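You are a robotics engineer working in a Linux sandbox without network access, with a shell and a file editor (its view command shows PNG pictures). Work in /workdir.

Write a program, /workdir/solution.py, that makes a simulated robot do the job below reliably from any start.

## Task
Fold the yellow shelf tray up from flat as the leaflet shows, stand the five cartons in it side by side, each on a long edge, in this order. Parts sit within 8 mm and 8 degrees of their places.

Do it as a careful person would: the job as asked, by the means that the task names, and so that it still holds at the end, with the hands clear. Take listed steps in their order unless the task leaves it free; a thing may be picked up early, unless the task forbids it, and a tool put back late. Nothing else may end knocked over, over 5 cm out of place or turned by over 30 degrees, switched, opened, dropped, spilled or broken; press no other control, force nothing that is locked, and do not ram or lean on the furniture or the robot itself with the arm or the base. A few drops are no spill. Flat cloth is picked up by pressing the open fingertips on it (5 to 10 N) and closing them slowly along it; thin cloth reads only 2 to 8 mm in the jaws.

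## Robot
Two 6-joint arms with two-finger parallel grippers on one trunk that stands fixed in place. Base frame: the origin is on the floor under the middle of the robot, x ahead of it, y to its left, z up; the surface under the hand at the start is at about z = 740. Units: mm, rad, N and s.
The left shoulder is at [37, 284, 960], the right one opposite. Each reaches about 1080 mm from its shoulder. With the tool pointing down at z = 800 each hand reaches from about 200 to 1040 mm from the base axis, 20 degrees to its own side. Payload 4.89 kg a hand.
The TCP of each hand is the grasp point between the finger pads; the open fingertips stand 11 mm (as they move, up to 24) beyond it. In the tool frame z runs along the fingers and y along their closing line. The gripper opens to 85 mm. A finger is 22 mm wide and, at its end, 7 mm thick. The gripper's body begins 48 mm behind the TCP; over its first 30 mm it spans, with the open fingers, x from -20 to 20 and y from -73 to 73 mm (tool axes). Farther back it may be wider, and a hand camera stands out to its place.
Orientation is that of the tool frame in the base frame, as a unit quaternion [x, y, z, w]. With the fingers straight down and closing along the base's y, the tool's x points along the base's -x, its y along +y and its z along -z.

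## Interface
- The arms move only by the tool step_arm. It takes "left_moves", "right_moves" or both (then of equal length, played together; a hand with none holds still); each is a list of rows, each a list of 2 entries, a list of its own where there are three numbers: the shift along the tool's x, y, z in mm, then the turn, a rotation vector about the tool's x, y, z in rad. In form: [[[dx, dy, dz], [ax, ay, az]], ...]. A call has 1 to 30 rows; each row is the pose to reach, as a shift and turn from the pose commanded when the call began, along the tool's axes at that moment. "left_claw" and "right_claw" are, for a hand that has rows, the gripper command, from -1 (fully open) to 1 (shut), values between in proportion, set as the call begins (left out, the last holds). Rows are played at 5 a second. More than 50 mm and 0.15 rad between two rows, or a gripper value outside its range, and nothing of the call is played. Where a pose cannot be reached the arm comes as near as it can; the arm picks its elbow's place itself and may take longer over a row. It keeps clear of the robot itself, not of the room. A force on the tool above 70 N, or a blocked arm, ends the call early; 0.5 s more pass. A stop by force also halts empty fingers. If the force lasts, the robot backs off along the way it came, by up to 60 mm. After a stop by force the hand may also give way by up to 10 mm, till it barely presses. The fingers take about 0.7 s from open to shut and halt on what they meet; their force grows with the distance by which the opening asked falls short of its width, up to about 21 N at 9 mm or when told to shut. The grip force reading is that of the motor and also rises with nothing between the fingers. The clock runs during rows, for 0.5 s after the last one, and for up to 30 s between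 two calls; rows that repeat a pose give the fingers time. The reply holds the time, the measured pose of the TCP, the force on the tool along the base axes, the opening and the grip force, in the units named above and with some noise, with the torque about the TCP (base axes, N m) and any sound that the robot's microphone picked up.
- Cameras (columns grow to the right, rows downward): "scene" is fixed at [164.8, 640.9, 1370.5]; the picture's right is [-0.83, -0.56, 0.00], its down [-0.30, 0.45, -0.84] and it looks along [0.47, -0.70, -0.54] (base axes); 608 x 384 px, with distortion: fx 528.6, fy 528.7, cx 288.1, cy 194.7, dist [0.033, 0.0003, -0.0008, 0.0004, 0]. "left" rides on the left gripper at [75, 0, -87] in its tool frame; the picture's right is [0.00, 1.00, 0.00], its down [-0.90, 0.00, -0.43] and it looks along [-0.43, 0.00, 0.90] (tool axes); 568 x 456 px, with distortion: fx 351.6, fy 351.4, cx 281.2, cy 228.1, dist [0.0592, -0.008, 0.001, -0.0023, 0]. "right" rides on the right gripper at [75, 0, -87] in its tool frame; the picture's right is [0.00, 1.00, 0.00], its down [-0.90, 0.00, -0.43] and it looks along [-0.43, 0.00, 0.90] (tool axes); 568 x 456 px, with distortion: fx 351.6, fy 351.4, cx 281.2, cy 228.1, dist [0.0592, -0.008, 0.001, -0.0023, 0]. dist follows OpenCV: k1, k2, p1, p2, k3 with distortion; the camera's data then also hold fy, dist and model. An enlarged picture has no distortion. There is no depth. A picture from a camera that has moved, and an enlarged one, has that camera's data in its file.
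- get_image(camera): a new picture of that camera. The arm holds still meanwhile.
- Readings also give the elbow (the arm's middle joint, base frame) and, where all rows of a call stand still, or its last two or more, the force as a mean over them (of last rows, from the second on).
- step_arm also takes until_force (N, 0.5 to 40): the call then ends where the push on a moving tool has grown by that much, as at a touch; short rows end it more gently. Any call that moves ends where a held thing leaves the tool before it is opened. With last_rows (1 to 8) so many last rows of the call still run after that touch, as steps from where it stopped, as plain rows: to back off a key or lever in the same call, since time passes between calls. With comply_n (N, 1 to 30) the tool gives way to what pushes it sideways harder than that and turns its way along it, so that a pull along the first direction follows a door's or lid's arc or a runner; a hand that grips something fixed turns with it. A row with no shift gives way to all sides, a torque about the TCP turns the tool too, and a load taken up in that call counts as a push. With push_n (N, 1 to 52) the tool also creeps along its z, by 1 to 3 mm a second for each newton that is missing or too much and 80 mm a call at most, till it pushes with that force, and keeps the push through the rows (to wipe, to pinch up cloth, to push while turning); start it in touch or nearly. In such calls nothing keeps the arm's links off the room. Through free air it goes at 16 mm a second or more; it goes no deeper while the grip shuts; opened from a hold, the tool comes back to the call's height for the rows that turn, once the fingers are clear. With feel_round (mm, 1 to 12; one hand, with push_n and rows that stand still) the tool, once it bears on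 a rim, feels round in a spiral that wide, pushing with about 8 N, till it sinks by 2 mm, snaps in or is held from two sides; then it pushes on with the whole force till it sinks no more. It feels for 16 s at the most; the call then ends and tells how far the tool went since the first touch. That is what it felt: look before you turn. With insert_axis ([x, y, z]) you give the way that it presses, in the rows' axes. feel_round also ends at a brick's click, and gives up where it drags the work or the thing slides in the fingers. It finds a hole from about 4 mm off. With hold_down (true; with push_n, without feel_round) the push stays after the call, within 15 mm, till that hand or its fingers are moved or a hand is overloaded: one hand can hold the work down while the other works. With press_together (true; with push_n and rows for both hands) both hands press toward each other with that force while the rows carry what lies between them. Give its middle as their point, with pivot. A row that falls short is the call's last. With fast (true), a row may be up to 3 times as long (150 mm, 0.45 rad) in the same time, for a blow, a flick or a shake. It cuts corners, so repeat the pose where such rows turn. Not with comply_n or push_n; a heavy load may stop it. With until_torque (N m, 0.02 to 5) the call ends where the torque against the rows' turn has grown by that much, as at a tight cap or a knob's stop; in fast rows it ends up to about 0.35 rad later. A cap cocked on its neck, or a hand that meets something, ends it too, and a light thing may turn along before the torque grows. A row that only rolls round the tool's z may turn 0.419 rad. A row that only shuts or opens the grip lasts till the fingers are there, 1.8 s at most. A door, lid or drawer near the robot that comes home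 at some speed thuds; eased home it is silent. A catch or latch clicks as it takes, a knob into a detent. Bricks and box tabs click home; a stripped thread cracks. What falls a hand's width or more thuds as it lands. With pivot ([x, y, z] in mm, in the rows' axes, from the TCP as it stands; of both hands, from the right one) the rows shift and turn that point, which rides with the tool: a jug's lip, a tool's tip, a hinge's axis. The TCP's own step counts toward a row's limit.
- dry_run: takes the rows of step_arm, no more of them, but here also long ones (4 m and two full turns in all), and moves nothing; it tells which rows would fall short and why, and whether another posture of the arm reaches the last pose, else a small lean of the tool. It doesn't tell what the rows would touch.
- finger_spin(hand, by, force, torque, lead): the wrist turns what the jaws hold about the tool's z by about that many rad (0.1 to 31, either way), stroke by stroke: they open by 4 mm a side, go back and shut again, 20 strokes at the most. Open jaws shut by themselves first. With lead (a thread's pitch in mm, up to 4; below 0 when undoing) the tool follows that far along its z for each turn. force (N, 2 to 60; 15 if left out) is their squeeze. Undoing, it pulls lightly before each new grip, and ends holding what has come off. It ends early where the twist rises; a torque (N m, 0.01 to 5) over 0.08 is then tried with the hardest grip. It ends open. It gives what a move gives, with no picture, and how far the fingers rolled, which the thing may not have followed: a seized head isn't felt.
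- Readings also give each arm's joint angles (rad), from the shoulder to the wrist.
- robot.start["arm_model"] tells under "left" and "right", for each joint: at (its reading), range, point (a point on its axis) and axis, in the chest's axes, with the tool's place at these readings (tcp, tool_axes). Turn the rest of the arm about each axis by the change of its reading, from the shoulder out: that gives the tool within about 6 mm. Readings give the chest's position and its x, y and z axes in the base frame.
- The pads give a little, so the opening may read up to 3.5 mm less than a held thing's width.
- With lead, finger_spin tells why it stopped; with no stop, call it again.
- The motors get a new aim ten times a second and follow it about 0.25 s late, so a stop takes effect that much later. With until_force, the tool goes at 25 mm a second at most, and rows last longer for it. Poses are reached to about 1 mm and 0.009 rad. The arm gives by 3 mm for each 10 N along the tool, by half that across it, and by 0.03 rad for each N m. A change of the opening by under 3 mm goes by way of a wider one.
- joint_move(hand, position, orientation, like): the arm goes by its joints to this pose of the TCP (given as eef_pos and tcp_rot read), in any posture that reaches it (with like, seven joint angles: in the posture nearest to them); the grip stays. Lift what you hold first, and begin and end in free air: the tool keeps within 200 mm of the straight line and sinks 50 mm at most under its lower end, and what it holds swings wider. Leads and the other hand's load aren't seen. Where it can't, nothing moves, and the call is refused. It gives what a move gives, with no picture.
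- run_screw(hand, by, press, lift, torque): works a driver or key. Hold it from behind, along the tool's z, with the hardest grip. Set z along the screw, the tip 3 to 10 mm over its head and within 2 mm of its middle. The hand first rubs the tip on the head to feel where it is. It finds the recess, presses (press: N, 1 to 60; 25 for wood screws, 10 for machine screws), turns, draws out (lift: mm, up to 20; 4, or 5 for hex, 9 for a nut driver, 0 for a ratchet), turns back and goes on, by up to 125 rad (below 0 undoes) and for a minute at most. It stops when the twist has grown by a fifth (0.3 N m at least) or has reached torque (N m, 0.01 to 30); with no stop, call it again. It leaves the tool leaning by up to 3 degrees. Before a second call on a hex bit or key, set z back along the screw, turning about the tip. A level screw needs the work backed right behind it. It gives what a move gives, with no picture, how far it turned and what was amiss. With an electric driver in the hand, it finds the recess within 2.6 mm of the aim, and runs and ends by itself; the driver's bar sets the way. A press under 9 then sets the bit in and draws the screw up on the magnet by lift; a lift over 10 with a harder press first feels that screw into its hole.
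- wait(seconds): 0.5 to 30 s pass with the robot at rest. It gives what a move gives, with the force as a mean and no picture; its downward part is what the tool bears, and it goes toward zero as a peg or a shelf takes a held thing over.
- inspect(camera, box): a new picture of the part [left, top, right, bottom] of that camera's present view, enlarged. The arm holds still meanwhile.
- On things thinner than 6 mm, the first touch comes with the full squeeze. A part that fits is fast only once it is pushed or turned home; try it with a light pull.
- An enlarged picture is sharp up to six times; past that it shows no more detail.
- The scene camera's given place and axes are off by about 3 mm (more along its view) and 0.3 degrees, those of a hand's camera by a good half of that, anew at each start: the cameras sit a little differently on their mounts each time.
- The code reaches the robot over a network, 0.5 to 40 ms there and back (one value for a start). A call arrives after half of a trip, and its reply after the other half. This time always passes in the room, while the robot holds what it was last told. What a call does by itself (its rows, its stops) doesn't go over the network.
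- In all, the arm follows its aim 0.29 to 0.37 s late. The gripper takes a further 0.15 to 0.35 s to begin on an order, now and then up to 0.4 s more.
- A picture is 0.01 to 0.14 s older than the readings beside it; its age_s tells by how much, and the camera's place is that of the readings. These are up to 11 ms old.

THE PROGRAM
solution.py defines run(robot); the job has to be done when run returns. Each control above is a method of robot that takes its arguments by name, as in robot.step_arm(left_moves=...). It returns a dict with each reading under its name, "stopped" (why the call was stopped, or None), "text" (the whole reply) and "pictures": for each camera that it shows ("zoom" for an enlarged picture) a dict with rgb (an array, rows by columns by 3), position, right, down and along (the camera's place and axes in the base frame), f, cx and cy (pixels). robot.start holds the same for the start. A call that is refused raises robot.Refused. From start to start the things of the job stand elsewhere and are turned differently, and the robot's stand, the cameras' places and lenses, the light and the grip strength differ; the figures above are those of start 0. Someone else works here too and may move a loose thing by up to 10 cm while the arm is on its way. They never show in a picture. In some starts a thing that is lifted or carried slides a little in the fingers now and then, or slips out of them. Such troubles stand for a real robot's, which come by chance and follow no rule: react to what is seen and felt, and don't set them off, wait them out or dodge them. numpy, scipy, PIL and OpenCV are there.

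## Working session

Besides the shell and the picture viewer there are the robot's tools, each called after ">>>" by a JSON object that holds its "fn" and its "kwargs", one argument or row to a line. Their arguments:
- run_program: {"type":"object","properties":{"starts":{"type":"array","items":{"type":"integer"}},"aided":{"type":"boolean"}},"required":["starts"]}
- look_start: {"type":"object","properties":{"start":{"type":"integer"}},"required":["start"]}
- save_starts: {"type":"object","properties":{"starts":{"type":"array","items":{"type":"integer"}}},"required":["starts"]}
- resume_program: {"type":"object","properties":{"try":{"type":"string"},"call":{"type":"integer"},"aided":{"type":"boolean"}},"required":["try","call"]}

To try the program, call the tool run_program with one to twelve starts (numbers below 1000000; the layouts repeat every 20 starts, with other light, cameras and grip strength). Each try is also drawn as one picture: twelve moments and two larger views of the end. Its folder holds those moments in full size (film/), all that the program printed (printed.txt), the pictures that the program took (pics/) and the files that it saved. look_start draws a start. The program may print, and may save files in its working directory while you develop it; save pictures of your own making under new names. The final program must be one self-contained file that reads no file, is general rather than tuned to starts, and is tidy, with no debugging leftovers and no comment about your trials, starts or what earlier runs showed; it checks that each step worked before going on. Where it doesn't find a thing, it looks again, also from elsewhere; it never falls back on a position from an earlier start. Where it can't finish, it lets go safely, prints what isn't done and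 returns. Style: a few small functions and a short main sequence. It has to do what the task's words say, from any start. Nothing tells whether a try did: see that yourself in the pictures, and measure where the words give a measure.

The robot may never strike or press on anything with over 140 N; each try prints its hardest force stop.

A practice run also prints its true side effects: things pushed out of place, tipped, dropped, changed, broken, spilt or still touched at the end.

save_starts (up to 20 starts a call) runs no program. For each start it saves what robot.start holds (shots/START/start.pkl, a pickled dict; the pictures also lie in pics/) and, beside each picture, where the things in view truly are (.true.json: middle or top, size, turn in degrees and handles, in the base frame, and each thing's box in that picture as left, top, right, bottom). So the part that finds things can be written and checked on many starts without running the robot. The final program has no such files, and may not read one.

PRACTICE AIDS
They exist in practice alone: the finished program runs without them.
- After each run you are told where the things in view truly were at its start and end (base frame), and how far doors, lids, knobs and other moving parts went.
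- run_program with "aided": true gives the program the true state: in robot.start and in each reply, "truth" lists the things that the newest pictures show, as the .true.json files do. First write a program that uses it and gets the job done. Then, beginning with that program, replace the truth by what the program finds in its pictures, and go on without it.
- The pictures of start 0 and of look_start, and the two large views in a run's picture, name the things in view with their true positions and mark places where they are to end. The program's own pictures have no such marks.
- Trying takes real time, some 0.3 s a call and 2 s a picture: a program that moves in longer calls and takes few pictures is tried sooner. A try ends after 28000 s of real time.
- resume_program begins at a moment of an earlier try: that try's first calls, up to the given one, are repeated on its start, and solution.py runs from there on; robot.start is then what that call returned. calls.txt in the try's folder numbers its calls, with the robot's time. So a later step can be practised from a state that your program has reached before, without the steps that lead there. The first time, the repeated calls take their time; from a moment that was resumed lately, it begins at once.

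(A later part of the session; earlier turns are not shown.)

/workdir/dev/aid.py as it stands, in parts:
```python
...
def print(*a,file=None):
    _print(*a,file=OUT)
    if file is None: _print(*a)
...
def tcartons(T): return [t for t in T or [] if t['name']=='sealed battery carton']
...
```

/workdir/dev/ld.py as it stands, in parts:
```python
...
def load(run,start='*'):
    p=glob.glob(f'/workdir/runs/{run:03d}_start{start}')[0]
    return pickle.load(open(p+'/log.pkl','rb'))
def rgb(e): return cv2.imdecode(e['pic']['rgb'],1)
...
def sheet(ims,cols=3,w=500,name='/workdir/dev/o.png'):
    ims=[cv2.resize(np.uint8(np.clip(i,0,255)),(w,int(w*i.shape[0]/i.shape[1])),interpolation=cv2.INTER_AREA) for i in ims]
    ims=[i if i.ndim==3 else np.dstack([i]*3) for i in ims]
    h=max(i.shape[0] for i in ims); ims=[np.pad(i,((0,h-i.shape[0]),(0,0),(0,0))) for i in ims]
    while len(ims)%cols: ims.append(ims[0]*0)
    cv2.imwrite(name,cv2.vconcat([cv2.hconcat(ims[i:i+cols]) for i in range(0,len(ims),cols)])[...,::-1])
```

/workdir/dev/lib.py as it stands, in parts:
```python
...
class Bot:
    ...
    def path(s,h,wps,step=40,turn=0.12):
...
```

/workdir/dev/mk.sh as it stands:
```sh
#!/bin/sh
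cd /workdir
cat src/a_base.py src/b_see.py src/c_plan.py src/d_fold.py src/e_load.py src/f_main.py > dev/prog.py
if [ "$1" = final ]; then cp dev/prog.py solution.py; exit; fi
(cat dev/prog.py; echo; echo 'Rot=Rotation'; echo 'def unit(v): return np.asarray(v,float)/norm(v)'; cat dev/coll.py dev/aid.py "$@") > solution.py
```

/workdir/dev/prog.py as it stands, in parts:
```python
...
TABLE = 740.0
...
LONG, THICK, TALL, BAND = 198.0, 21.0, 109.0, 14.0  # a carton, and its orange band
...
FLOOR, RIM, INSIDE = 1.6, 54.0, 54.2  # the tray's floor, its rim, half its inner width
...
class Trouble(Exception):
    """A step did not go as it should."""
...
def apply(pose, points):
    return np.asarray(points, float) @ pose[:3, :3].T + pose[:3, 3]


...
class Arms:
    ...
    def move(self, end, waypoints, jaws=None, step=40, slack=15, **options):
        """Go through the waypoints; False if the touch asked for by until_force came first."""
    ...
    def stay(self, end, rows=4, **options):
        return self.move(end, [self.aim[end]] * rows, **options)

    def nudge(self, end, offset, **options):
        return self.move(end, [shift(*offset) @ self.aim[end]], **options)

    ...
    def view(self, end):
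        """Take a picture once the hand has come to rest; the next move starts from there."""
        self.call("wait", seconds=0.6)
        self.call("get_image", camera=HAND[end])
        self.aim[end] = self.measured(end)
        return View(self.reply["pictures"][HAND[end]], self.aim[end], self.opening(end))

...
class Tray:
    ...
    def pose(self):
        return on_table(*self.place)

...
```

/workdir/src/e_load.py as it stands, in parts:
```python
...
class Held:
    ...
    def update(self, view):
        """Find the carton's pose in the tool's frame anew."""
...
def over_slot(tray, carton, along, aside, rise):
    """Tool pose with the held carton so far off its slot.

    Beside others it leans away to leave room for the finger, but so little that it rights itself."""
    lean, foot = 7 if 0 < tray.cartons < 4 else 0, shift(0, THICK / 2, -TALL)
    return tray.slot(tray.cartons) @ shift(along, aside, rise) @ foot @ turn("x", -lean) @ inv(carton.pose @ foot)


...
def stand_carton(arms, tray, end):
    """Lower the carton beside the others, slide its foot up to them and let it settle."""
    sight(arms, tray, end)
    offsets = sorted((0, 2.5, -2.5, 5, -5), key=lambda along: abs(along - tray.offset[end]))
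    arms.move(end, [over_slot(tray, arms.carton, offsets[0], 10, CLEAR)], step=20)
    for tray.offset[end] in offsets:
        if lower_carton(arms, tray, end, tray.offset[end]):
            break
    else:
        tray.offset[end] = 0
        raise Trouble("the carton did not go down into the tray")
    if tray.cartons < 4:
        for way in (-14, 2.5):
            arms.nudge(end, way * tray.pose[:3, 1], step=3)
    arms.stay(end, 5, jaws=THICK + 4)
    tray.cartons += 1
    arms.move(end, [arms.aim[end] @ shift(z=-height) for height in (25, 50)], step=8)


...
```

>>> {"fn": "run_program", "kwargs": {
  "starts": [0,1,2,3,5,6],
  "aided": true
}}

```text
start 0: the program ran to its end; ended at 120 s after 93 calls; force stops 0; side effects: none; picture: runs/063_start0/film.png
truly, at the start (base frame, mm): yellow shelf tray middle [591.0, -39.0, 741.0], turned 103.0 degrees; sealed battery carton middle [718.0, 324.0, 800.0], turned -33.0 degrees; sealed battery carton middle [688.0, 277.0, 800.0], turned -33.0 degrees; sealed battery carton middle [657.0, 230.0, 800.0], turned -33.0 degrees; sealed battery carton middle [648.0, -410.0, 800.0], turned -2.0 degrees; sealed battery carton middle [646.0, -466.0, 800.0], turned -2.0 degrees; yellow shelf tray right inner wall middle [548.0, 146.0, 741.0], turned to -0.0 degrees (shut 90.0, open 0.0); yellow shelf tray right wall top middle [554.0, 119.0, 741.0], turned to -0.0 degrees (shut 90.0, open 0.0); carton comb middle [688.0, 277.0, 755.0], turned -123.0 degrees; yellow shelf tray right front ear middle [639.0, 105.0, 741.0], turned to 0.0 degrees (shut 90.0, open 0.0); yellow shelf tray right outer wall middle [560.0, 92.0, 741.0], turned to 0.0 degrees (shut 90.0, open 0.0); yellow shelf tray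 right back ear middle [484.0, 69.0, 741.0], turned to 0.0 degrees (shut 90.0, open 0.0); yellow shelf tray left back ear middle [543.0, -183.0, 741.0], turned to 0.0 degrees (shut 90.0, open 0.0); yellow shelf tray left wall top middle [628.0, -197.0, 741.0], turned to -0.0 degrees (shut 90.0, open 0.0); yellow shelf tray left inner wall middle [635.0, -224.0, 741.0], turned to -0.0 degrees (shut 90.0, open 0.0); yellow shelf tray left outer wall middle [622.0, -169.0, 741.0], turned to 0.0 degrees (shut 90.0, open 0.0)
truly, at the end (base frame, mm): yellow shelf tray middle [591.0, -39.0, 741.0], turned 103.0 degrees; sealed battery carton middle [718.0, 324.0, 800.0], turned -33.0 degrees; sealed battery carton middle [684.0, 281.0, 800.0], turned -33.0 degrees; sealed battery carton middle [598.0, 154.0, 752.0], turned -33.0 degrees; sealed battery carton middle [631.0, -370.0, 794.0], turned -3.0 degrees; sealed battery carton middle [646.0, -467.0, 800.0], turned -2.0 degrees; carton comb middle [647.0, -438.0, 755.0], turned -92.0 degrees; carton comb middle [688.0, 277.0, 755.0], turned -123.0 degrees; yellow shelf tray right inner wall middle [548.0, 146.0, 741.0], turned to -0.0 degrees (shut 90.0, open 0.0); yellow shelf tray right wall top middle [554.0, 119.0, 741.0], turned to 0.0 degrees (shut 90.0, open 0.0); yellow shelf tray left inner wall middle [635.0, -224.0, 741.0], turned to -0.0 degrees (shut 90.0, open 0.0); yellow shelf tray right outer wall middle [560.0, 92.0, 741.0], turned to -0.0 degrees (shut 90.0, open 0.0); yellow shelf tray left wall top middle [628.0, -197.0, 741.0], turned to -0.0 degrees (shut 90.0, open 0.0)
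truly, parts that move: yellow shelf tray right inner wall turns from 90 (shut) to 0 (open) degrees: -0 at the start, -0 to -0 on the way, -0 at the end; yellow shelf tray right wall top turns from 90 (shut) to 0 (open) degrees: -0 at the start, -0 to -0 on the way, 0 at the end; yellow shelf tray right front ear turns from 90 (shut) to 0 (open) degrees: 0 at the start, 0 to 0 on the way, -0 at the end; yellow shelf tray right outer wall turns from 90 (shut) to 0 (open) degrees: 0 at the start, 0 to 0 on the way, -0 at the end; yellow shelf tray right back ear turns from 90 (shut) to 0 (open) degrees: 0 at the start, 0 to 0.2 on the way, 0.2 at the end; yellow shelf tray left back ear turns from 90 (shut) to 0 (open) degrees: 0 at the start, 0 to 0 on the way, 0 at the end; yellow shelf tray left wall top turns from 90 (shut) to 0 (open) degrees: -0 at the start, -0 to -0 on the way, -0 at the end; yellow shelf tray left inner wall turns from 90 (shut) to 0 (open) degrees: -0 at the start, -0 to -0 on the way, -0 at the end
NOTE heard: thud ['stay', 'run']

start 1: the program ran to its end; ended at 119 s after 93 calls; force stops 0; side effects: none; picture: runs/063_start1/film.png
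truly, at the start (base frame, mm): yellow shelf tray middle [479.0, -46.0, 741.0], turned -85.0 degrees; sealed battery carton middle [538.0, 449.0, 800.0], turned 24.0 degrees; sealed battery carton middle [561.0, 398.0, 800.0], turned 24.0 degrees; sealed battery carton middle [584.0, 346.0, 800.0], turned 24.0 degrees; sealed battery carton middle [603.0, -286.0, 800.0], turned 20.0 degrees; sealed battery carton middle [622.0, -339.0, 800.0], turned 20.0 degrees; carton comb middle [561.0, 398.0, 755.0], turned -66.0 degrees; yellow shelf tray right back ear middle [571.0, -167.0, 741.0], turned to 0.0 degrees (shut 90.0, open 0.0); carton comb middle [612.0, -313.0, 755.0], turned -70.0 degrees; yellow shelf tray right wall top middle [495.0, -207.0, 741.0], turned to -0.0 degrees (shut 90.0, open 0.0); yellow shelf tray right outer wall middle [492.0, -179.0, 741.0], turned to 0.0 degrees (shut 90.0, open 0.0); yellow shelf tray right inner wall middle [497.0, -235.0, 741.0], turned to -0.0 degrees (shut 90.0, open 0.0); yellow shelf tray back wall middle [560.0, -38.0, 741.0], turned to -0.0 degrees (shut 90.0, open 0.0); leaflet middle [791.0, 63.0, 873.0], turned -86.0 degrees; yellow shelf tray right front ear middle [413.0, -182.0, 741.0], turned to 0.0 degrees (shut 90.0, open 0.0); yellow shelf tray front wall middle [399.0, -53.0, 741.0], turned to -0.0 degrees (shut 90.0, open 0.0)
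truly, at the end (base frame, mm): yellow shelf tray middle [479.0, -46.0, 741.0], turned -85.0 degrees; sealed battery carton middle [538.0, 451.0, 801.0], turned 24.0 degrees; sealed battery carton middle [507.0, 395.0, 811.0], turned 24.0 degrees; sealed battery carton middle [584.0, 347.0, 800.0], turned 24.0 degrees; sealed battery carton middle [551.0, -202.0, 752.0], turned 19.0 degrees; sealed battery carton middle [605.0, -328.0, 824.0], turned 20.0 degrees; carton comb middle [561.0, 398.0, 755.0], turned -66.0 degrees; carton comb middle [612.0, -313.0, 755.0], turned -70.0 degrees; yellow shelf tray right inner wall middle [497.0, -235.0, 741.0], turned to 0.0 degrees (shut 90.0, open 0.0); yellow shelf tray right outer wall middle [492.0, -179.0, 741.0], turned to -0.0 degrees (shut 90.0, open 0.0); yellow shelf tray right front ear middle [412.0, -182.0, 741.0], turned to 0.0 degrees (shut 90.0, open 0.0)
truly, parts that move: yellow shelf tray right back ear turns from 90 (shut) to 0 (open) degrees: 0 at the start, 0 to 0 on the way, -0 at the end; yellow shelf tray right wall top turns from 90 (shut) to 0 (open) degrees: -0 at the start, -0 to -0 on the way, 0 at the end; yellow shelf tray right outer wall turns from 90 (shut) to 0 (open) degrees: 0 at the start, 0 to 0 on the way, -0 at the end; yellow shelf tray right inner wall turns from 90 (shut) to 0 (open) degrees: -0 at the start, -0 to -0 on the way, 0 at the end; yellow shelf tray back wall turns from 90 (shut) to 0 (open) degrees: -0 at the start, -0 to -0 on the way, -0 at the end; yellow shelf tray right front ear turns from 90 (shut) to 0 (open) degrees: 0 at the start, 0 to 0 on the way, 0 at the end; yellow shelf tray front wall turns from 90 (shut) to 0 (open) degrees: -0 at the start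, -0 to 0.1 on the way, 0.1 at the end; yellow shelf tray left back ear turns from 90 (shut) to 0 (open) degrees: 0 at the start, 0 to 0 on the way, 0 at the end
NOTE heard: thud ['stay', 'run']
NOTE heard: thud ['stay', 'run']
NOTE heard: thud ['stay', 'run']

start 2: the program ran to its end; ended at 119 s after 97 calls; force stops 0; side effects: none; picture: runs/063_start2/film.png
truly, at the start (base frame, mm): yellow shelf tray middle [605.0, -3.0, 741.0], turned 115.0 degrees; sealed battery carton middle [612.0, 362.0, 800.0], turned 23.0 degrees; sealed battery carton middle [634.0, 311.0, 800.0], turned 23.0 degrees; sealed battery carton middle [656.0, 259.0, 800.0], turned 23.0 degrees; sealed battery carton middle [518.0, -248.0, 800.0], turned -4.0 degrees; sealed battery carton middle [514.0, -304.0, 800.0], turned -4.0 degrees; carton comb middle [634.0, 311.0, 755.0], turned -67.0 degrees; yellow shelf tray right inner wall middle [524.0, 169.0, 741.0], turned to -0.0 degrees (shut 90.0, open 0.0); yellow shelf tray right front ear middle [622.0, 148.0, 741.0], turned to 0.0 degrees (shut 90.0, open 0.0); yellow shelf tray right wall top middle [536.0, 144.0, 741.0], turned to -0.0 degrees (shut 90.0, open 0.0); yellow shelf tray right outer wall middle [548.0, 118.0, 741.0], turned to 0.0 degrees (shut 90.0, open 0.0); yellow shelf tray left inner wall middle [686.0, -175.0, 741.0], turned to -0.0 degrees (shut 90.0, open 0.0); yellow shelf tray left wall top middle [674.0, -150.0, 741.0], turned to -0.0 degrees (shut 90.0, open 0.0); yellow shelf tray left back ear middle [589.0, -154.0, 741.0], turned to 0.0 degrees (shut 90.0, open 0.0); yellow shelf tray left outer wall middle [662.0, -124.0, 741.0], turned to 0.0 degrees (shut 90.0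, open 0.0); carton comb middle [516.0, -276.0, 755.0], turned -94.0 degrees
truly, at the end (base frame, mm): yellow shelf tray middle [605.0, -3.0, 741.0], turned 115.0 degrees; sealed battery carton middle [611.0, 361.0, 800.0], turned 23.0 degrees; sealed battery carton middle [634.0, 312.0, 800.0], turned 23.0 degrees; sealed battery carton middle [652.0, 257.0, 800.0], turned 23.0 degrees; sealed battery carton middle [507.0, -248.0, 800.0], turned -4.0 degrees; sealed battery carton middle [513.0, -304.0, 800.0], turned -4.0 degrees; carton comb middle [634.0, 311.0, 755.0], turned -67.0 degrees; carton comb middle [516.0, -276.0, 755.0], turned -94.0 degrees; yellow shelf tray right front ear middle [622.0, 148.0, 741.0], turned to 0.0 degrees (shut 90.0, open 0.0); yellow shelf tray left back ear middle [589.0, -154.0, 741.0], turned to 0.0 degrees (shut 90.0, open 0.0); yellow shelf tray right inner wall middle [524.0, 169.0, 741.0], turned to -0.0 degrees (shut 90.0, open 0.0); yellow shelf tray right wall top middle [536.0, 144.0, 741.0], turned to -0.0 degrees (shut 90.0, open 0.0); yellow shelf tray right outer wall middle [548.0, 118.0, 741.0], turned to 0.0 degrees (shut 90.0, open 0.0); yellow shelf tray left inner wall middle [686.0, -175.0, 741.0], turned to -0.0 degrees (shut 90.0, open 0.0); yellow shelf tray left wall top middle [674.0, -150.0, 741.0], turned to -0.0 degrees (shut 90.0, open 0.0); yellow shelf tray left outer wall middle [662.0, -124.0, 741.0], turned to 0.0 degrees (shut 90.0, open 0.0)
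truly, parts that move: yellow shelf tray right inner wall turns from 90 (shut) to 0 (open) degrees: -0 at the start, -0 to -0 on the way, -0 at the end; yellow shelf tray right front ear turns from 90 (shut) to 0 (open) degrees: 0 at the start, 0 to 0 on the way, 0 at the end; yellow shelf tray right wall top turns from 90 (shut) to 0 (open) degrees: -0 at the start, -0 to -0 on the way, -0 at the end; yellow shelf tray right outer wall turns from 90 (shut) to 0 (open) degrees: 0 at the start, 0 to 0 on the way, 0 at the end; yellow shelf tray left inner wall turns from 90 (shut) to 0 (open) degrees: -0 at the start, -0 to -0 on the way, -0 at the end; yellow shelf tray left wall top turns from 90 (shut) to 0 (open) degrees: -0 at the start, -0 to -0 on the way, -0 at the end; yellow shelf tray left back ear turns from 90 (shut) to 0 (open) degrees: 0 at the start, 0 to 0 on the way, 0 at the end; yellow shelf tray left outer wall turns from 90 (shut) to 0 (open) degrees: 0 at the start, 0 to 0 on the way, 0 at the end
NOTE heard: thud ['stay', 'run']
NOTE heard: thud ['stay', 'run']
NOTE heard: thud ['stay', 'run']

start 3: the program ran to its end; ended at 135 s after 103 calls; force stops 0; side effects: st carton0 on the floor; st carton2 was dropped, not set down; st carton1 was dropped, not set down; st carton4 was dropped, not set down; st carton3 was dropped, not set down; st carton0 was dropped, not set down; picture: runs/063_start3/film.png
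truly, at the start (base frame, mm): yellow shelf tray middle [548.0, 3.0, 741.0], turned -126.0 degrees; sealed battery carton middle [423.0, 397.0, 800.0], turned 9.0 degrees; sealed battery carton middle [432.0, 342.0, 800.0], turned 9.0 degrees; sealed battery carton middle [440.0, 286.0, 800.0], turned 9.0 degrees; sealed battery carton middle [455.0, -357.0, 800.0], turned -33.0 degrees; sealed battery carton middle [424.0, -404.0, 800.0], turned -33.0 degrees; yellow shelf tray left inner wall middle [661.0, 156.0, 741.0], turned to -0.0 degrees (shut 90.0, open 0.0); yellow shelf tray left wall top middle [644.0, 134.0, 741.0], turned to -0.0 degrees (shut 90.0, open 0.0); yellow shelf tray left front ear middle [561.0, 154.0, 741.0], turned to -0.0 degrees (shut 90.0, open 0.0); yellow shelf tray left outer wall middle [627.0, 111.0, 741.0], turned to 0.0 degrees (shut 90.0, open 0.0); carton comb middle [432.0, 342.0, 755.0], turned -81.0 degrees; carton comb middle [439.0, -381.0, 755.0], turned -123.0 degrees; leaflet middle [808.0, 48.0, 873.0], turned -99.0 degrees; yellow shelf tray right back ear middle [536.0, -149.0, 741.0], turned to 0.0 degrees (shut 90.0, open 0.0); yellow shelf tray left back ear middle [689.0, 60.0, 741.0], turned to 0.0 degrees (shut 90.0, open 0.0); yellow shelf tray right inner wall middle [436.0, -151.0, 741.0], turned to -0.0 degrees (shut 90.0, open 0.0)
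truly, at the end (base frame, mm): yellow shelf tray middle [548.0, 3.0, 741.0], turned -126.0 degrees; sealed battery carton middle [340.0, 736.0, 10.0], turned 21.0 degrees; sealed battery carton middle [434.0, 342.0, 800.0], turned 9.0 degrees; sealed battery carton middle [437.0, 285.0, 800.0], turned 9.0 degrees; sealed battery carton middle [479.0, -321.0, 774.0], turned -33.0 degrees; sealed battery carton middle [400.0, -440.0, 774.0], turned -33.0 degrees; carton comb middle [432.0, 342.0, 755.0], turned -81.0 degrees; carton comb middle [439.0, -381.0, 755.0], turned -123.0 degrees; yellow shelf tray right inner wall middle [436.0, -151.0, 741.0], turned to -0.0 degrees (shut 90.0, open 0.0); yellow shelf tray left front ear middle [561.0, 154.0, 741.0], turned to -0.0 degrees (shut 90.0, open 0.0)
truly, parts that move: yellow shelf tray left inner wall turns from 90 (shut) to 0 (open) degrees: -0 at the start, -0 to -0 on the way, -0 at the end; yellow shelf tray left wall top turns from 90 (shut) to 0 (open) degrees: -0 at the start, -0 to -0 on the way, -0 at the end; yellow shelf tray left front ear turns from 90 (shut) to 0 (open) degrees: -0 at the start, -0 to -0 on the way, -0 at the end; yellow shelf tray left outer wall turns from 90 (shut) to 0 (open) degrees: 0 at the start, 0 to 0 on the way, 0 at the end; yellow shelf tray right back ear turns from 90 (shut) to 0 (open) degrees: 0 at the start, 0 to 0 on the way, 0 at the end; yellow shelf tray left back ear turns from 90 (shut) to 0 (open) degrees: 0 at the start, 0 to 0 on the way, 0 at the end; yellow shelf tray right inner wall turns from 90 (shut) to 0 (open) degrees: -0 at the start, -0 to -0 on the way, -0 at the end; yellow shelf tray right wall top turns from 90 (shut) to 0 (open) degrees: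 -0 at the start, -0 to -0 on the way, -0 at the end
NOTE heard: thud ['stay', 'run']
NOTE heard: thud, thud, thud ['stay', 'run']

start 5: the program ran to its end; ended at 119 s after 90 calls; force stops 0; side effects: st carton0 was dropped, not set down; st carton2 was dropped, not set down; st carton3 was dropped, not set down; st carton1 was dropped, not set down; picture: runs/063_start5/film.png
truly, at the start (base frame, mm): yellow shelf tray middle [653.0, 11.0, 741.0], turned -116.0 degrees; sealed battery carton middle [710.0, 418.0, 800.0], turned 23.0 degrees; sealed battery carton middle [731.0, 366.0, 800.0], turned 23.0 degrees; sealed battery carton middle [753.0, 315.0, 800.0], turned 23.0 degrees; sealed battery carton middle [632.0, -310.0, 800.0], turned -12.0 degrees; sealed battery carton middle [621.0, -365.0, 800.0], turned -12.0 degrees; carton comb middle [626.0, -338.0, 755.0], turned -102.0 degrees; yellow shelf tray right inner wall middle [568.0, -159.0, 741.0], turned to -0.0 degrees (shut 90.0, open 0.0); carton comb middle [731.0, 366.0, 755.0], turned -67.0 degrees; yellow shelf tray right wall top middle [581.0, -134.0, 741.0], turned to -0.0 degrees (shut 90.0, open 0.0); yellow shelf tray right outer wall middle [594.0, -109.0, 741.0], turned to 0.0 degrees (shut 90.0, open 0.0); yellow shelf tray left front ear middle [640.0, 162.0, 741.0], turned to -0.0 degrees (shut 90.0, open 0.0); yellow shelf tray right back ear middle [667.0, -140.0, 741.0], turned to 0.0 degrees (shut 90.0, open 0.0); yellow shelf tray right front ear middle [524.0, -69.0, 741.0], turned to 0.0 degrees (shut 90.0, open 0.0); yellow shelf tray left inner wall middle [738.0, 181.0, 741.0], turned to -0.0 degrees (shut 90.0, open 0.0); yellow shelf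 tray left wall top middle [726.0, 156.0, 741.0], turned to -0.0 degrees (shut 90.0, open 0.0)
truly, at the end (base frame, mm): yellow shelf tray middle [653.0, 11.0, 741.0], turned -116.0 degrees; sealed battery carton middle [710.0, 418.0, 800.0], turned 23.0 degrees; sealed battery carton middle [733.0, 367.0, 800.0], turned 23.0 degrees; sealed battery carton middle [753.0, 315.0, 800.0], turned 23.0 degrees; sealed battery carton middle [631.0, -310.0, 800.0], turned -12.0 degrees; sealed battery carton middle [620.0, -365.0, 800.0], turned -12.0 degrees; carton comb middle [626.0, -338.0, 755.0], turned -102.0 degrees; carton comb middle [731.0, 366.0, 755.0], turned -67.0 degrees; yellow shelf tray right inner wall middle [568.0, -159.0, 741.0], turned to -0.0 degrees (shut 90.0, open 0.0); yellow shelf tray left inner wall middle [738.0, 181.0, 741.0], turned to -0.0 degrees (shut 90.0, open 0.0); yellow shelf tray right wall top middle [581.0, -134.0, 741.0], turned to -0.0 degrees (shut 90.0, open 0.0); yellow shelf tray right back ear middle [667.0, -140.0, 741.0], turned to 0.0 degrees (shut 90.0, open 0.0); yellow shelf tray left wall top middle [726.0, 156.0, 741.0], turned to -0.0 degrees (shut 90.0, open 0.0); yellow shelf tray left front ear middle [640.0, 162.0, 741.0], turned to -0.0 degrees (shut 90.0, open 0.0); yellow shelf tray right outer wall middle [594.0, -109.0, 741.0], turned to 0.0 degrees (shut 90.0, open 0.0); yellow shelf tray left outer wall middle [713.0, 131.0, 741.0], turned to 0.0 degrees (shut 90.0, open 0.0)
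truly, parts that move: yellow shelf tray right inner wall turns from 90 (shut) to 0 (open) degrees: -0 at the start, -0 to -0 on the way, -0 at the end; yellow shelf tray right wall top turns from 90 (shut) to 0 (open) degrees: -0 at the start, -0 to -0 on the way, -0 at the end; yellow shelf tray right outer wall turns from 90 (shut) to 0 (open) degrees: 0 at the start, 0 to 0 on the way, 0 at the end; yellow shelf tray left front ear turns from 90 (shut) to 0 (open) degrees: -0 at the start, -0 to -0 on the way, -0 at the end; yellow shelf tray right back ear turns from 90 (shut) to 0 (open) degrees: 0 at the start, 0 to 0 on the way, 0 at the end; yellow shelf tray right front ear turns from 90 (shut) to 0 (open) degrees: 0 at the start, 0 to 0 on the way, 0 at the end; yellow shelf tray left inner wall turns from 90 (shut) to 0 (open) degrees: -0 at the start, -0 to -0 on the way, -0 at the end; yellow shelf tray left wall top turns from 90 (shut) to 0 (open) degrees: -0 at the start, -0 to -0 on the way, -0 at the end
NOTE heard: thud ['stay', 'run']
NOTE heard: thud ['stay', 'run']
NOTE heard: thud ['stay', 'run']
NOTE heard: thud ['stay', 'run']

start 6: the program ran to its end; ended at 122 s after 96 calls; force stops 0; side effects: none; picture: runs/063_start6/film.png
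truly, at the start (base frame, mm): yellow shelf tray middle [589.0, 5.0, 741.0], turned 49.0 degrees; sealed battery carton middle [569.0, 473.0, 800.0], turned -31.0 degrees; sealed battery carton middle [540.0, 425.0, 800.0], turned -31.0 degrees; sealed battery carton middle [512.0, 377.0, 800.0], turned -31.0 degrees; sealed battery carton middle [566.0, -245.0, 800.0], turned 3.0 degrees; sealed battery carton middle [569.0, -301.0, 800.0], turned 3.0 degrees; carton comb middle [567.0, -273.0, 755.0], turned -87.0 degrees; carton comb middle [540.0, 425.0, 755.0], turned -121.0 degrees; yellow shelf tray left front ear middle [564.0, -145.0, 741.0], turned to -0.0 degrees (shut 90.0, open 0.0); yellow shelf tray left inner wall middle [464.0, -139.0, 741.0], turned to -0.0 degrees (shut 90.0, open 0.0); yellow shelf tray left wall top middle [482.0, -118.0, 741.0], turned to -0.0 degrees (shut 90.0, open 0.0); yellow shelf tray left outer wall middle [501.0, -96.0, 741.0], turned to 0.0 degrees (shut 90.0, open 0.0); yellow shelf tray right back ear middle [614.0, 154.0, 741.0], turned to 0.0 degrees (shut 90.0, open 0.0); yellow shelf tray left back ear middle [444.0, -41.0, 741.0], turned to 0.0 degrees (shut 90.0, open 0.0); yellow shelf tray front wall middle [650.0, -49.0, 741.0], turned to -0.0 degrees (shut 90.0, open 0.0); yellow shelf tray right inner wall middle [714.0, 148.0, 741.0], turned to -0.0 degrees (shut 90.0, open 0.0)
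truly, at the end (base frame, mm): yellow shelf tray middle [589.0, 5.0, 741.0], turned 49.0 degrees; sealed battery carton middle [569.0, 474.0, 800.0], turned -31.0 degrees; sealed battery carton middle [532.0, 430.0, 800.0], turned -31.0 degrees; sealed battery carton middle [510.0, 379.0, 800.0], turned -32.0 degrees; sealed battery carton middle [566.0, -245.0, 800.0], turned 3.0 degrees; sealed battery carton middle [566.0, -301.0, 800.0], turned 3.0 degrees; carton comb middle [567.0, -273.0, 755.0], turned -87.0 degrees; carton comb middle [540.0, 425.0, 755.0], turned -121.0 degrees; yellow shelf tray left front ear middle [564.0, -145.0, 741.0], turned to -0.0 degrees (shut 90.0, open 0.0); yellow shelf tray left inner wall middle [464.0, -139.0, 741.0], turned to -0.0 degrees (shut 90.0, open 0.0); yellow shelf tray left wall top middle [482.0, -118.0, 741.0], turned to -0.0 degrees (shut 90.0, open 0.0); yellow shelf tray left outer wall middle [501.0, -96.0, 741.0], turned to 0.0 degrees (shut 90.0, open 0.0)
truly, parts that move: yellow shelf tray left front ear turns from 90 (shut) to 0 (open) degrees: -0 at the start, -0 to -0 on the way, -0 at the end; yellow shelf tray left inner wall turns from 90 (shut) to 0 (open) degrees: -0 at the start, -0 to -0 on the way, -0 at the end; yellow shelf tray left wall top turns from 90 (shut) to 0 (open) degrees: -0 at the start, -0 to -0 on the way, -0 at the end; yellow shelf tray left outer wall turns from 90 (shut) to 0 (open) degrees: 0 at the start, 0 to 0 on the way, 0 at the end; yellow shelf tray right back ear turns from 90 (shut) to 0 (open) degrees: 0 at the start, 0 to 0 on the way, 0 at the end; yellow shelf tray left back ear turns from 90 (shut) to 0 (open) degrees: 0 at the start, 0 to 0 on the way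, 0 at the end; yellow shelf tray front wall turns from 90 (shut) to 0 (open) degrees: -0 at the start, -0 to -0 on the way, -0 at the end; yellow shelf tray right inner wall turns from 90 (shut) to 0 (open) degrees: -0 at the start, -0 to -0 on the way, -0 at the end
NOTE heard: thud ['stay', 'run']
NOTE heard: thud ['stay', 'run']
```

```bash
cd /workdir; for s in 0 1 2 3 5 6; do echo == $s; grep -v " tray \|held" runs/063_start$s/dev.txt | cut -c1-200; done; python3 - <<'E'
import sys; sys.path.insert(0,'dev')
from ld import *
ims=[]
for s in (0,1,3):
    L=[e for e in load(63,s) if e['label']=='run']
    ims+=[rgb(L[2]),rgb(L[-1])]
sheet(ims)
print([t for t in L[-1]['truth'] if 'comb' in t['name']], [t for t in L[2]['truth'] if 'comb' in t['name']])
E
```

```text
== 0
0 h 98 d 40 [([3.0, 99.0], 12.0, 90)]
NOTE heard: thud ['stay', 'run']
1 h 98 d 16 [([3.0, 153.0], 12.0, 90)]
2 h 60 d 0 [([3.0, 208.0], 12.0, 90)]
3 h 98 d 46 [([69.0, -562.0], 12.0, 90), ([16.0, -40.0], 54.0, 0)]
4 h 30 d 0 [([69.0, -618.0], 12.0, 90), ([16.0, -96.0], 54.0, 0)]
== 1
NOTE heard: thud ['stay', 'run']
0 h 60 d 0 []
1 h 98 d 66 [([54.0, -20.0], 71.0, 24)]
STOP stopped in row 3 (left hand): the force on the tool changed by as much as was asked; the c ['pick_carton', 'run']
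2 a finger met the carton's top
NOTE heard: thud ['stay', 'run']
3 h 98 d 41 [([-133.0, -676.0], 71.0, 24), ([21.0, -97.0], 12.0, 90)]
NOTE heard: thud ['stay', 'run']
4 h 98 d 17 [([-137.0, -731.0], 71.0, 24), ([20.0, -154.0], 12.0, 90), ([11.0, -17.0], 84.0, 0)]
== 2
0 h 30 d 0 []
NOTE heard: thud ['stay', 'run']
1 h 60 d 0 []
NOTE heard: thud ['stay', 'run']
2 h 98 d 0 []
NOTE heard: thud ['stay', 'run']
3 h 98 d 16 []
4 h 60 d 0 []
== 3
0 h 98 d 0 []
NOTE heard: thud ['stay', 'run']
1 h 98 d 0 []
NOTE heard: thud, thud, thud ['stay', 'run']
2 h 98 d 44 [([31.0, -349.0], -730.0, 90)]
3 h 60 d 0 [([699.0, -848.0], -730.0, 90), ([-1.0, -44.0], 34.0, 117)]
4 h 60 d 0 [([697.0, -905.0], -730.0, 90), ([-1.0, -99.0], 34.0, 117), ([-1.0, 44.0], 34.0, 117)]
== 5
0 h 98 d 0 []
NOTE heard: thud ['stay', 'run']
1 h 98 d 0 []
NOTE heard: thud ['stay', 'run']
2 h 98 d 0 []
NOTE heard: thud ['stay', 'run']
3 h 98 d 0 []
NOTE heard: thud ['stay', 'run']
4 h 60 d 0 []
== 6
0 h 60 d 0 []
1 h 60 d 0 []
NOTE heard: thud ['stay', 'run']
2 h 60 d 0 []
3 h 60 d 0 []
NOTE heard: thud ['stay', 'run']
4 h 98 d 0 []
[{'name': 'carton comb', 'centre': [432.0, 342.0, 755.0], 'size': [168.0, 150.0, 30.0], 'yaw': -81.0, 'tilt': 0, 'foot_top_z': [740.0, 770.0]}, {'name': 'carton comb', 'centre': [439.0, -381.0, 755.0], 'size': [112.0, 150.0, 30.0], 'yaw': -123.0, 'tilt': 0, 'foot_top_z': [740.0, 770.0]}] [{'name': 'carton comb', 'centre': [432.0, 342.0, 755.0], 'size': [168.0, 150.0, 30.0], 'yaw': -81.0, 'tilt': 0, 'foot_top_z': [740.0, 770.0]}, {'name': 'carton comb', 'centre': [439.0, -381.0, 755.0], 'size': [112.0, 150.0, 30.0], 'yaw': -123.0, 'tilt': 0, 'foot_top_z': [740.0, 770.0]}]
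```

View /workdir/dev/o.png

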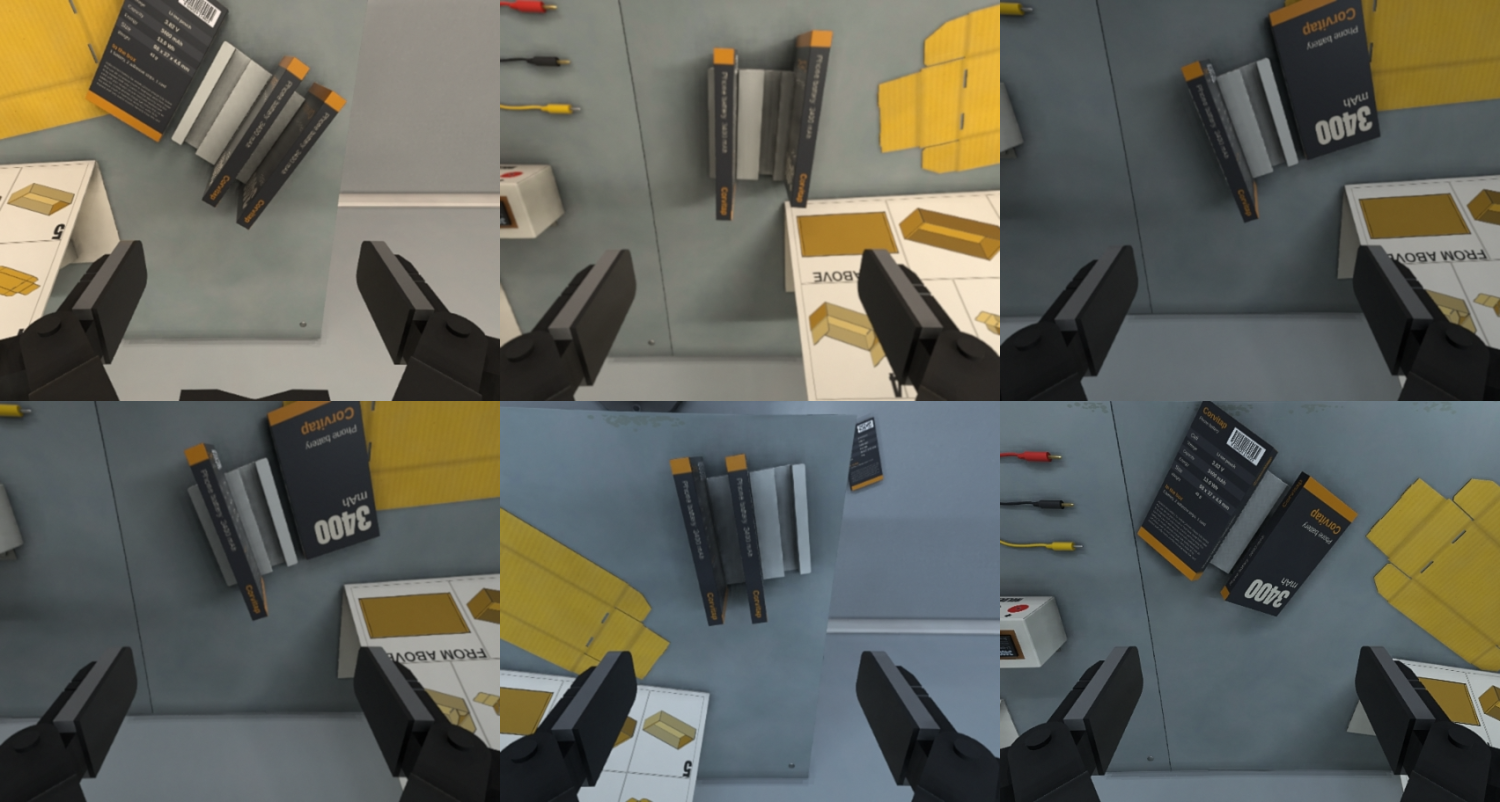

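```bash
cd /workdir; python3 - <<'E'
def sub(f,a,b):
    s=open(f).read(); assert s.count(a)==1,(f,a,s.count(a)); open(f,'w').write(s.replace(a,b))
sub('src/e_load.py','''    for tray.offset[end] in offsets:
        if lower_carton(arms, tray, end, tray.offset[end]):
            break
    else:
        tray.offset[end] = 0
        raise Trouble("the carton did not go down into the tray")
    if tray.cartons < 4:
        for way in (-14, 2.5):
            arms.nudge(end, way * tray.pose[:3, 1], step=3)
    arms.stay(end, 5, jaws=THICK + 4)
    tray.cartons += 1
''','''    try:
        tray.offset[end] = next((along for along in offsets if lower_carton(arms, tray, end, along)), None)
        if tray.offset[end] is None:
            tray.offset[end] = 0
            raise Trouble("the carton did not go down into the tray")
        for way in (-14, 2.5) if tray.cartons < 4 else ():
            arms.nudge(end, way * tray.pose[:3, 1], step=3)
        arms.stay(end, 5, jaws=THICK + 4)
    finally:
        tray.cartons += not arms.holding[end]  # one that slips from here falls into the tray
''')
E
cat > dev/x11.py <<'E'

def fake_slip(arms,end):
    h=arms.holding[end]; arms.stay(end,5,jaws=THICK+1.5); arms.stay(end,2,jaws=30)
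    if arms.aim[end][2,3]<TABLE+150: arms.nudge(end,(0,0,45))
    arms.stay(end,4,jaws=0); arms.holding[end]=h; arms.stay(end,1)
_lc=lower_carton
def lower_carton(arms,tray,end,along):
    if STATE.get('mode')==0 and tray.cartons in STATE['which'] and ('d',tray.cartons) not in STATE:
        STATE['d',tray.cartons]=1
        arms.move(end,[over_slot(tray,arms.carton,along,10,RIM+STATE['h'])],step=5); fake_slip(arms,end)
    return _lc(arms,tray,end,along)
_pc=pick_carton
def pick_carton(arms,end,carton):
    _pc(arms,end,carton); n=STATE['n']
    if STATE.get('mode')==1 and n in (2,4) and ('d',n) not in STATE:
        STATE['d',n]=1; way=carton[:3,1]*np.sign(carton[1,1])*end
        arms.nudge(end,way*50 if n==2 else -way*28); arms.nudge(end,(0,0,-45),step=4,until_force=3); fake_slip(arms,end)
_ss=stack_stands
def stack_stands(view,tray):
    r=_ss(view,tray); print('stack',tray.cartons,r,[(apply(inv(tray.pose),t['centre']).round(),t['tilt']) for t in tcartons(view.truth) if norm(np.subtract(t['centre'][:2],tray.place[:2]))<120],file=OUT); return r
_ft2=find_tray
def find_tray(arms,tray):
    v=_ft2(arms,tray)
    if 'mode' not in STATE:
        for p,m,w,h in (((591,-39),0,(1,2,3,4),12),((479,-46),0,(0,),12),((605,-3),0,(4,),50),((653,11),1,(),0),((589,5),0,(2,3),50),((706,-24),1,(),0)):
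            if norm(tray.place[:2]-p)<7: STATE.update(mode=m,which=w,h=h)
    return v
E
dev/mk.sh dev/x11.py
```

```text
(no output)
```

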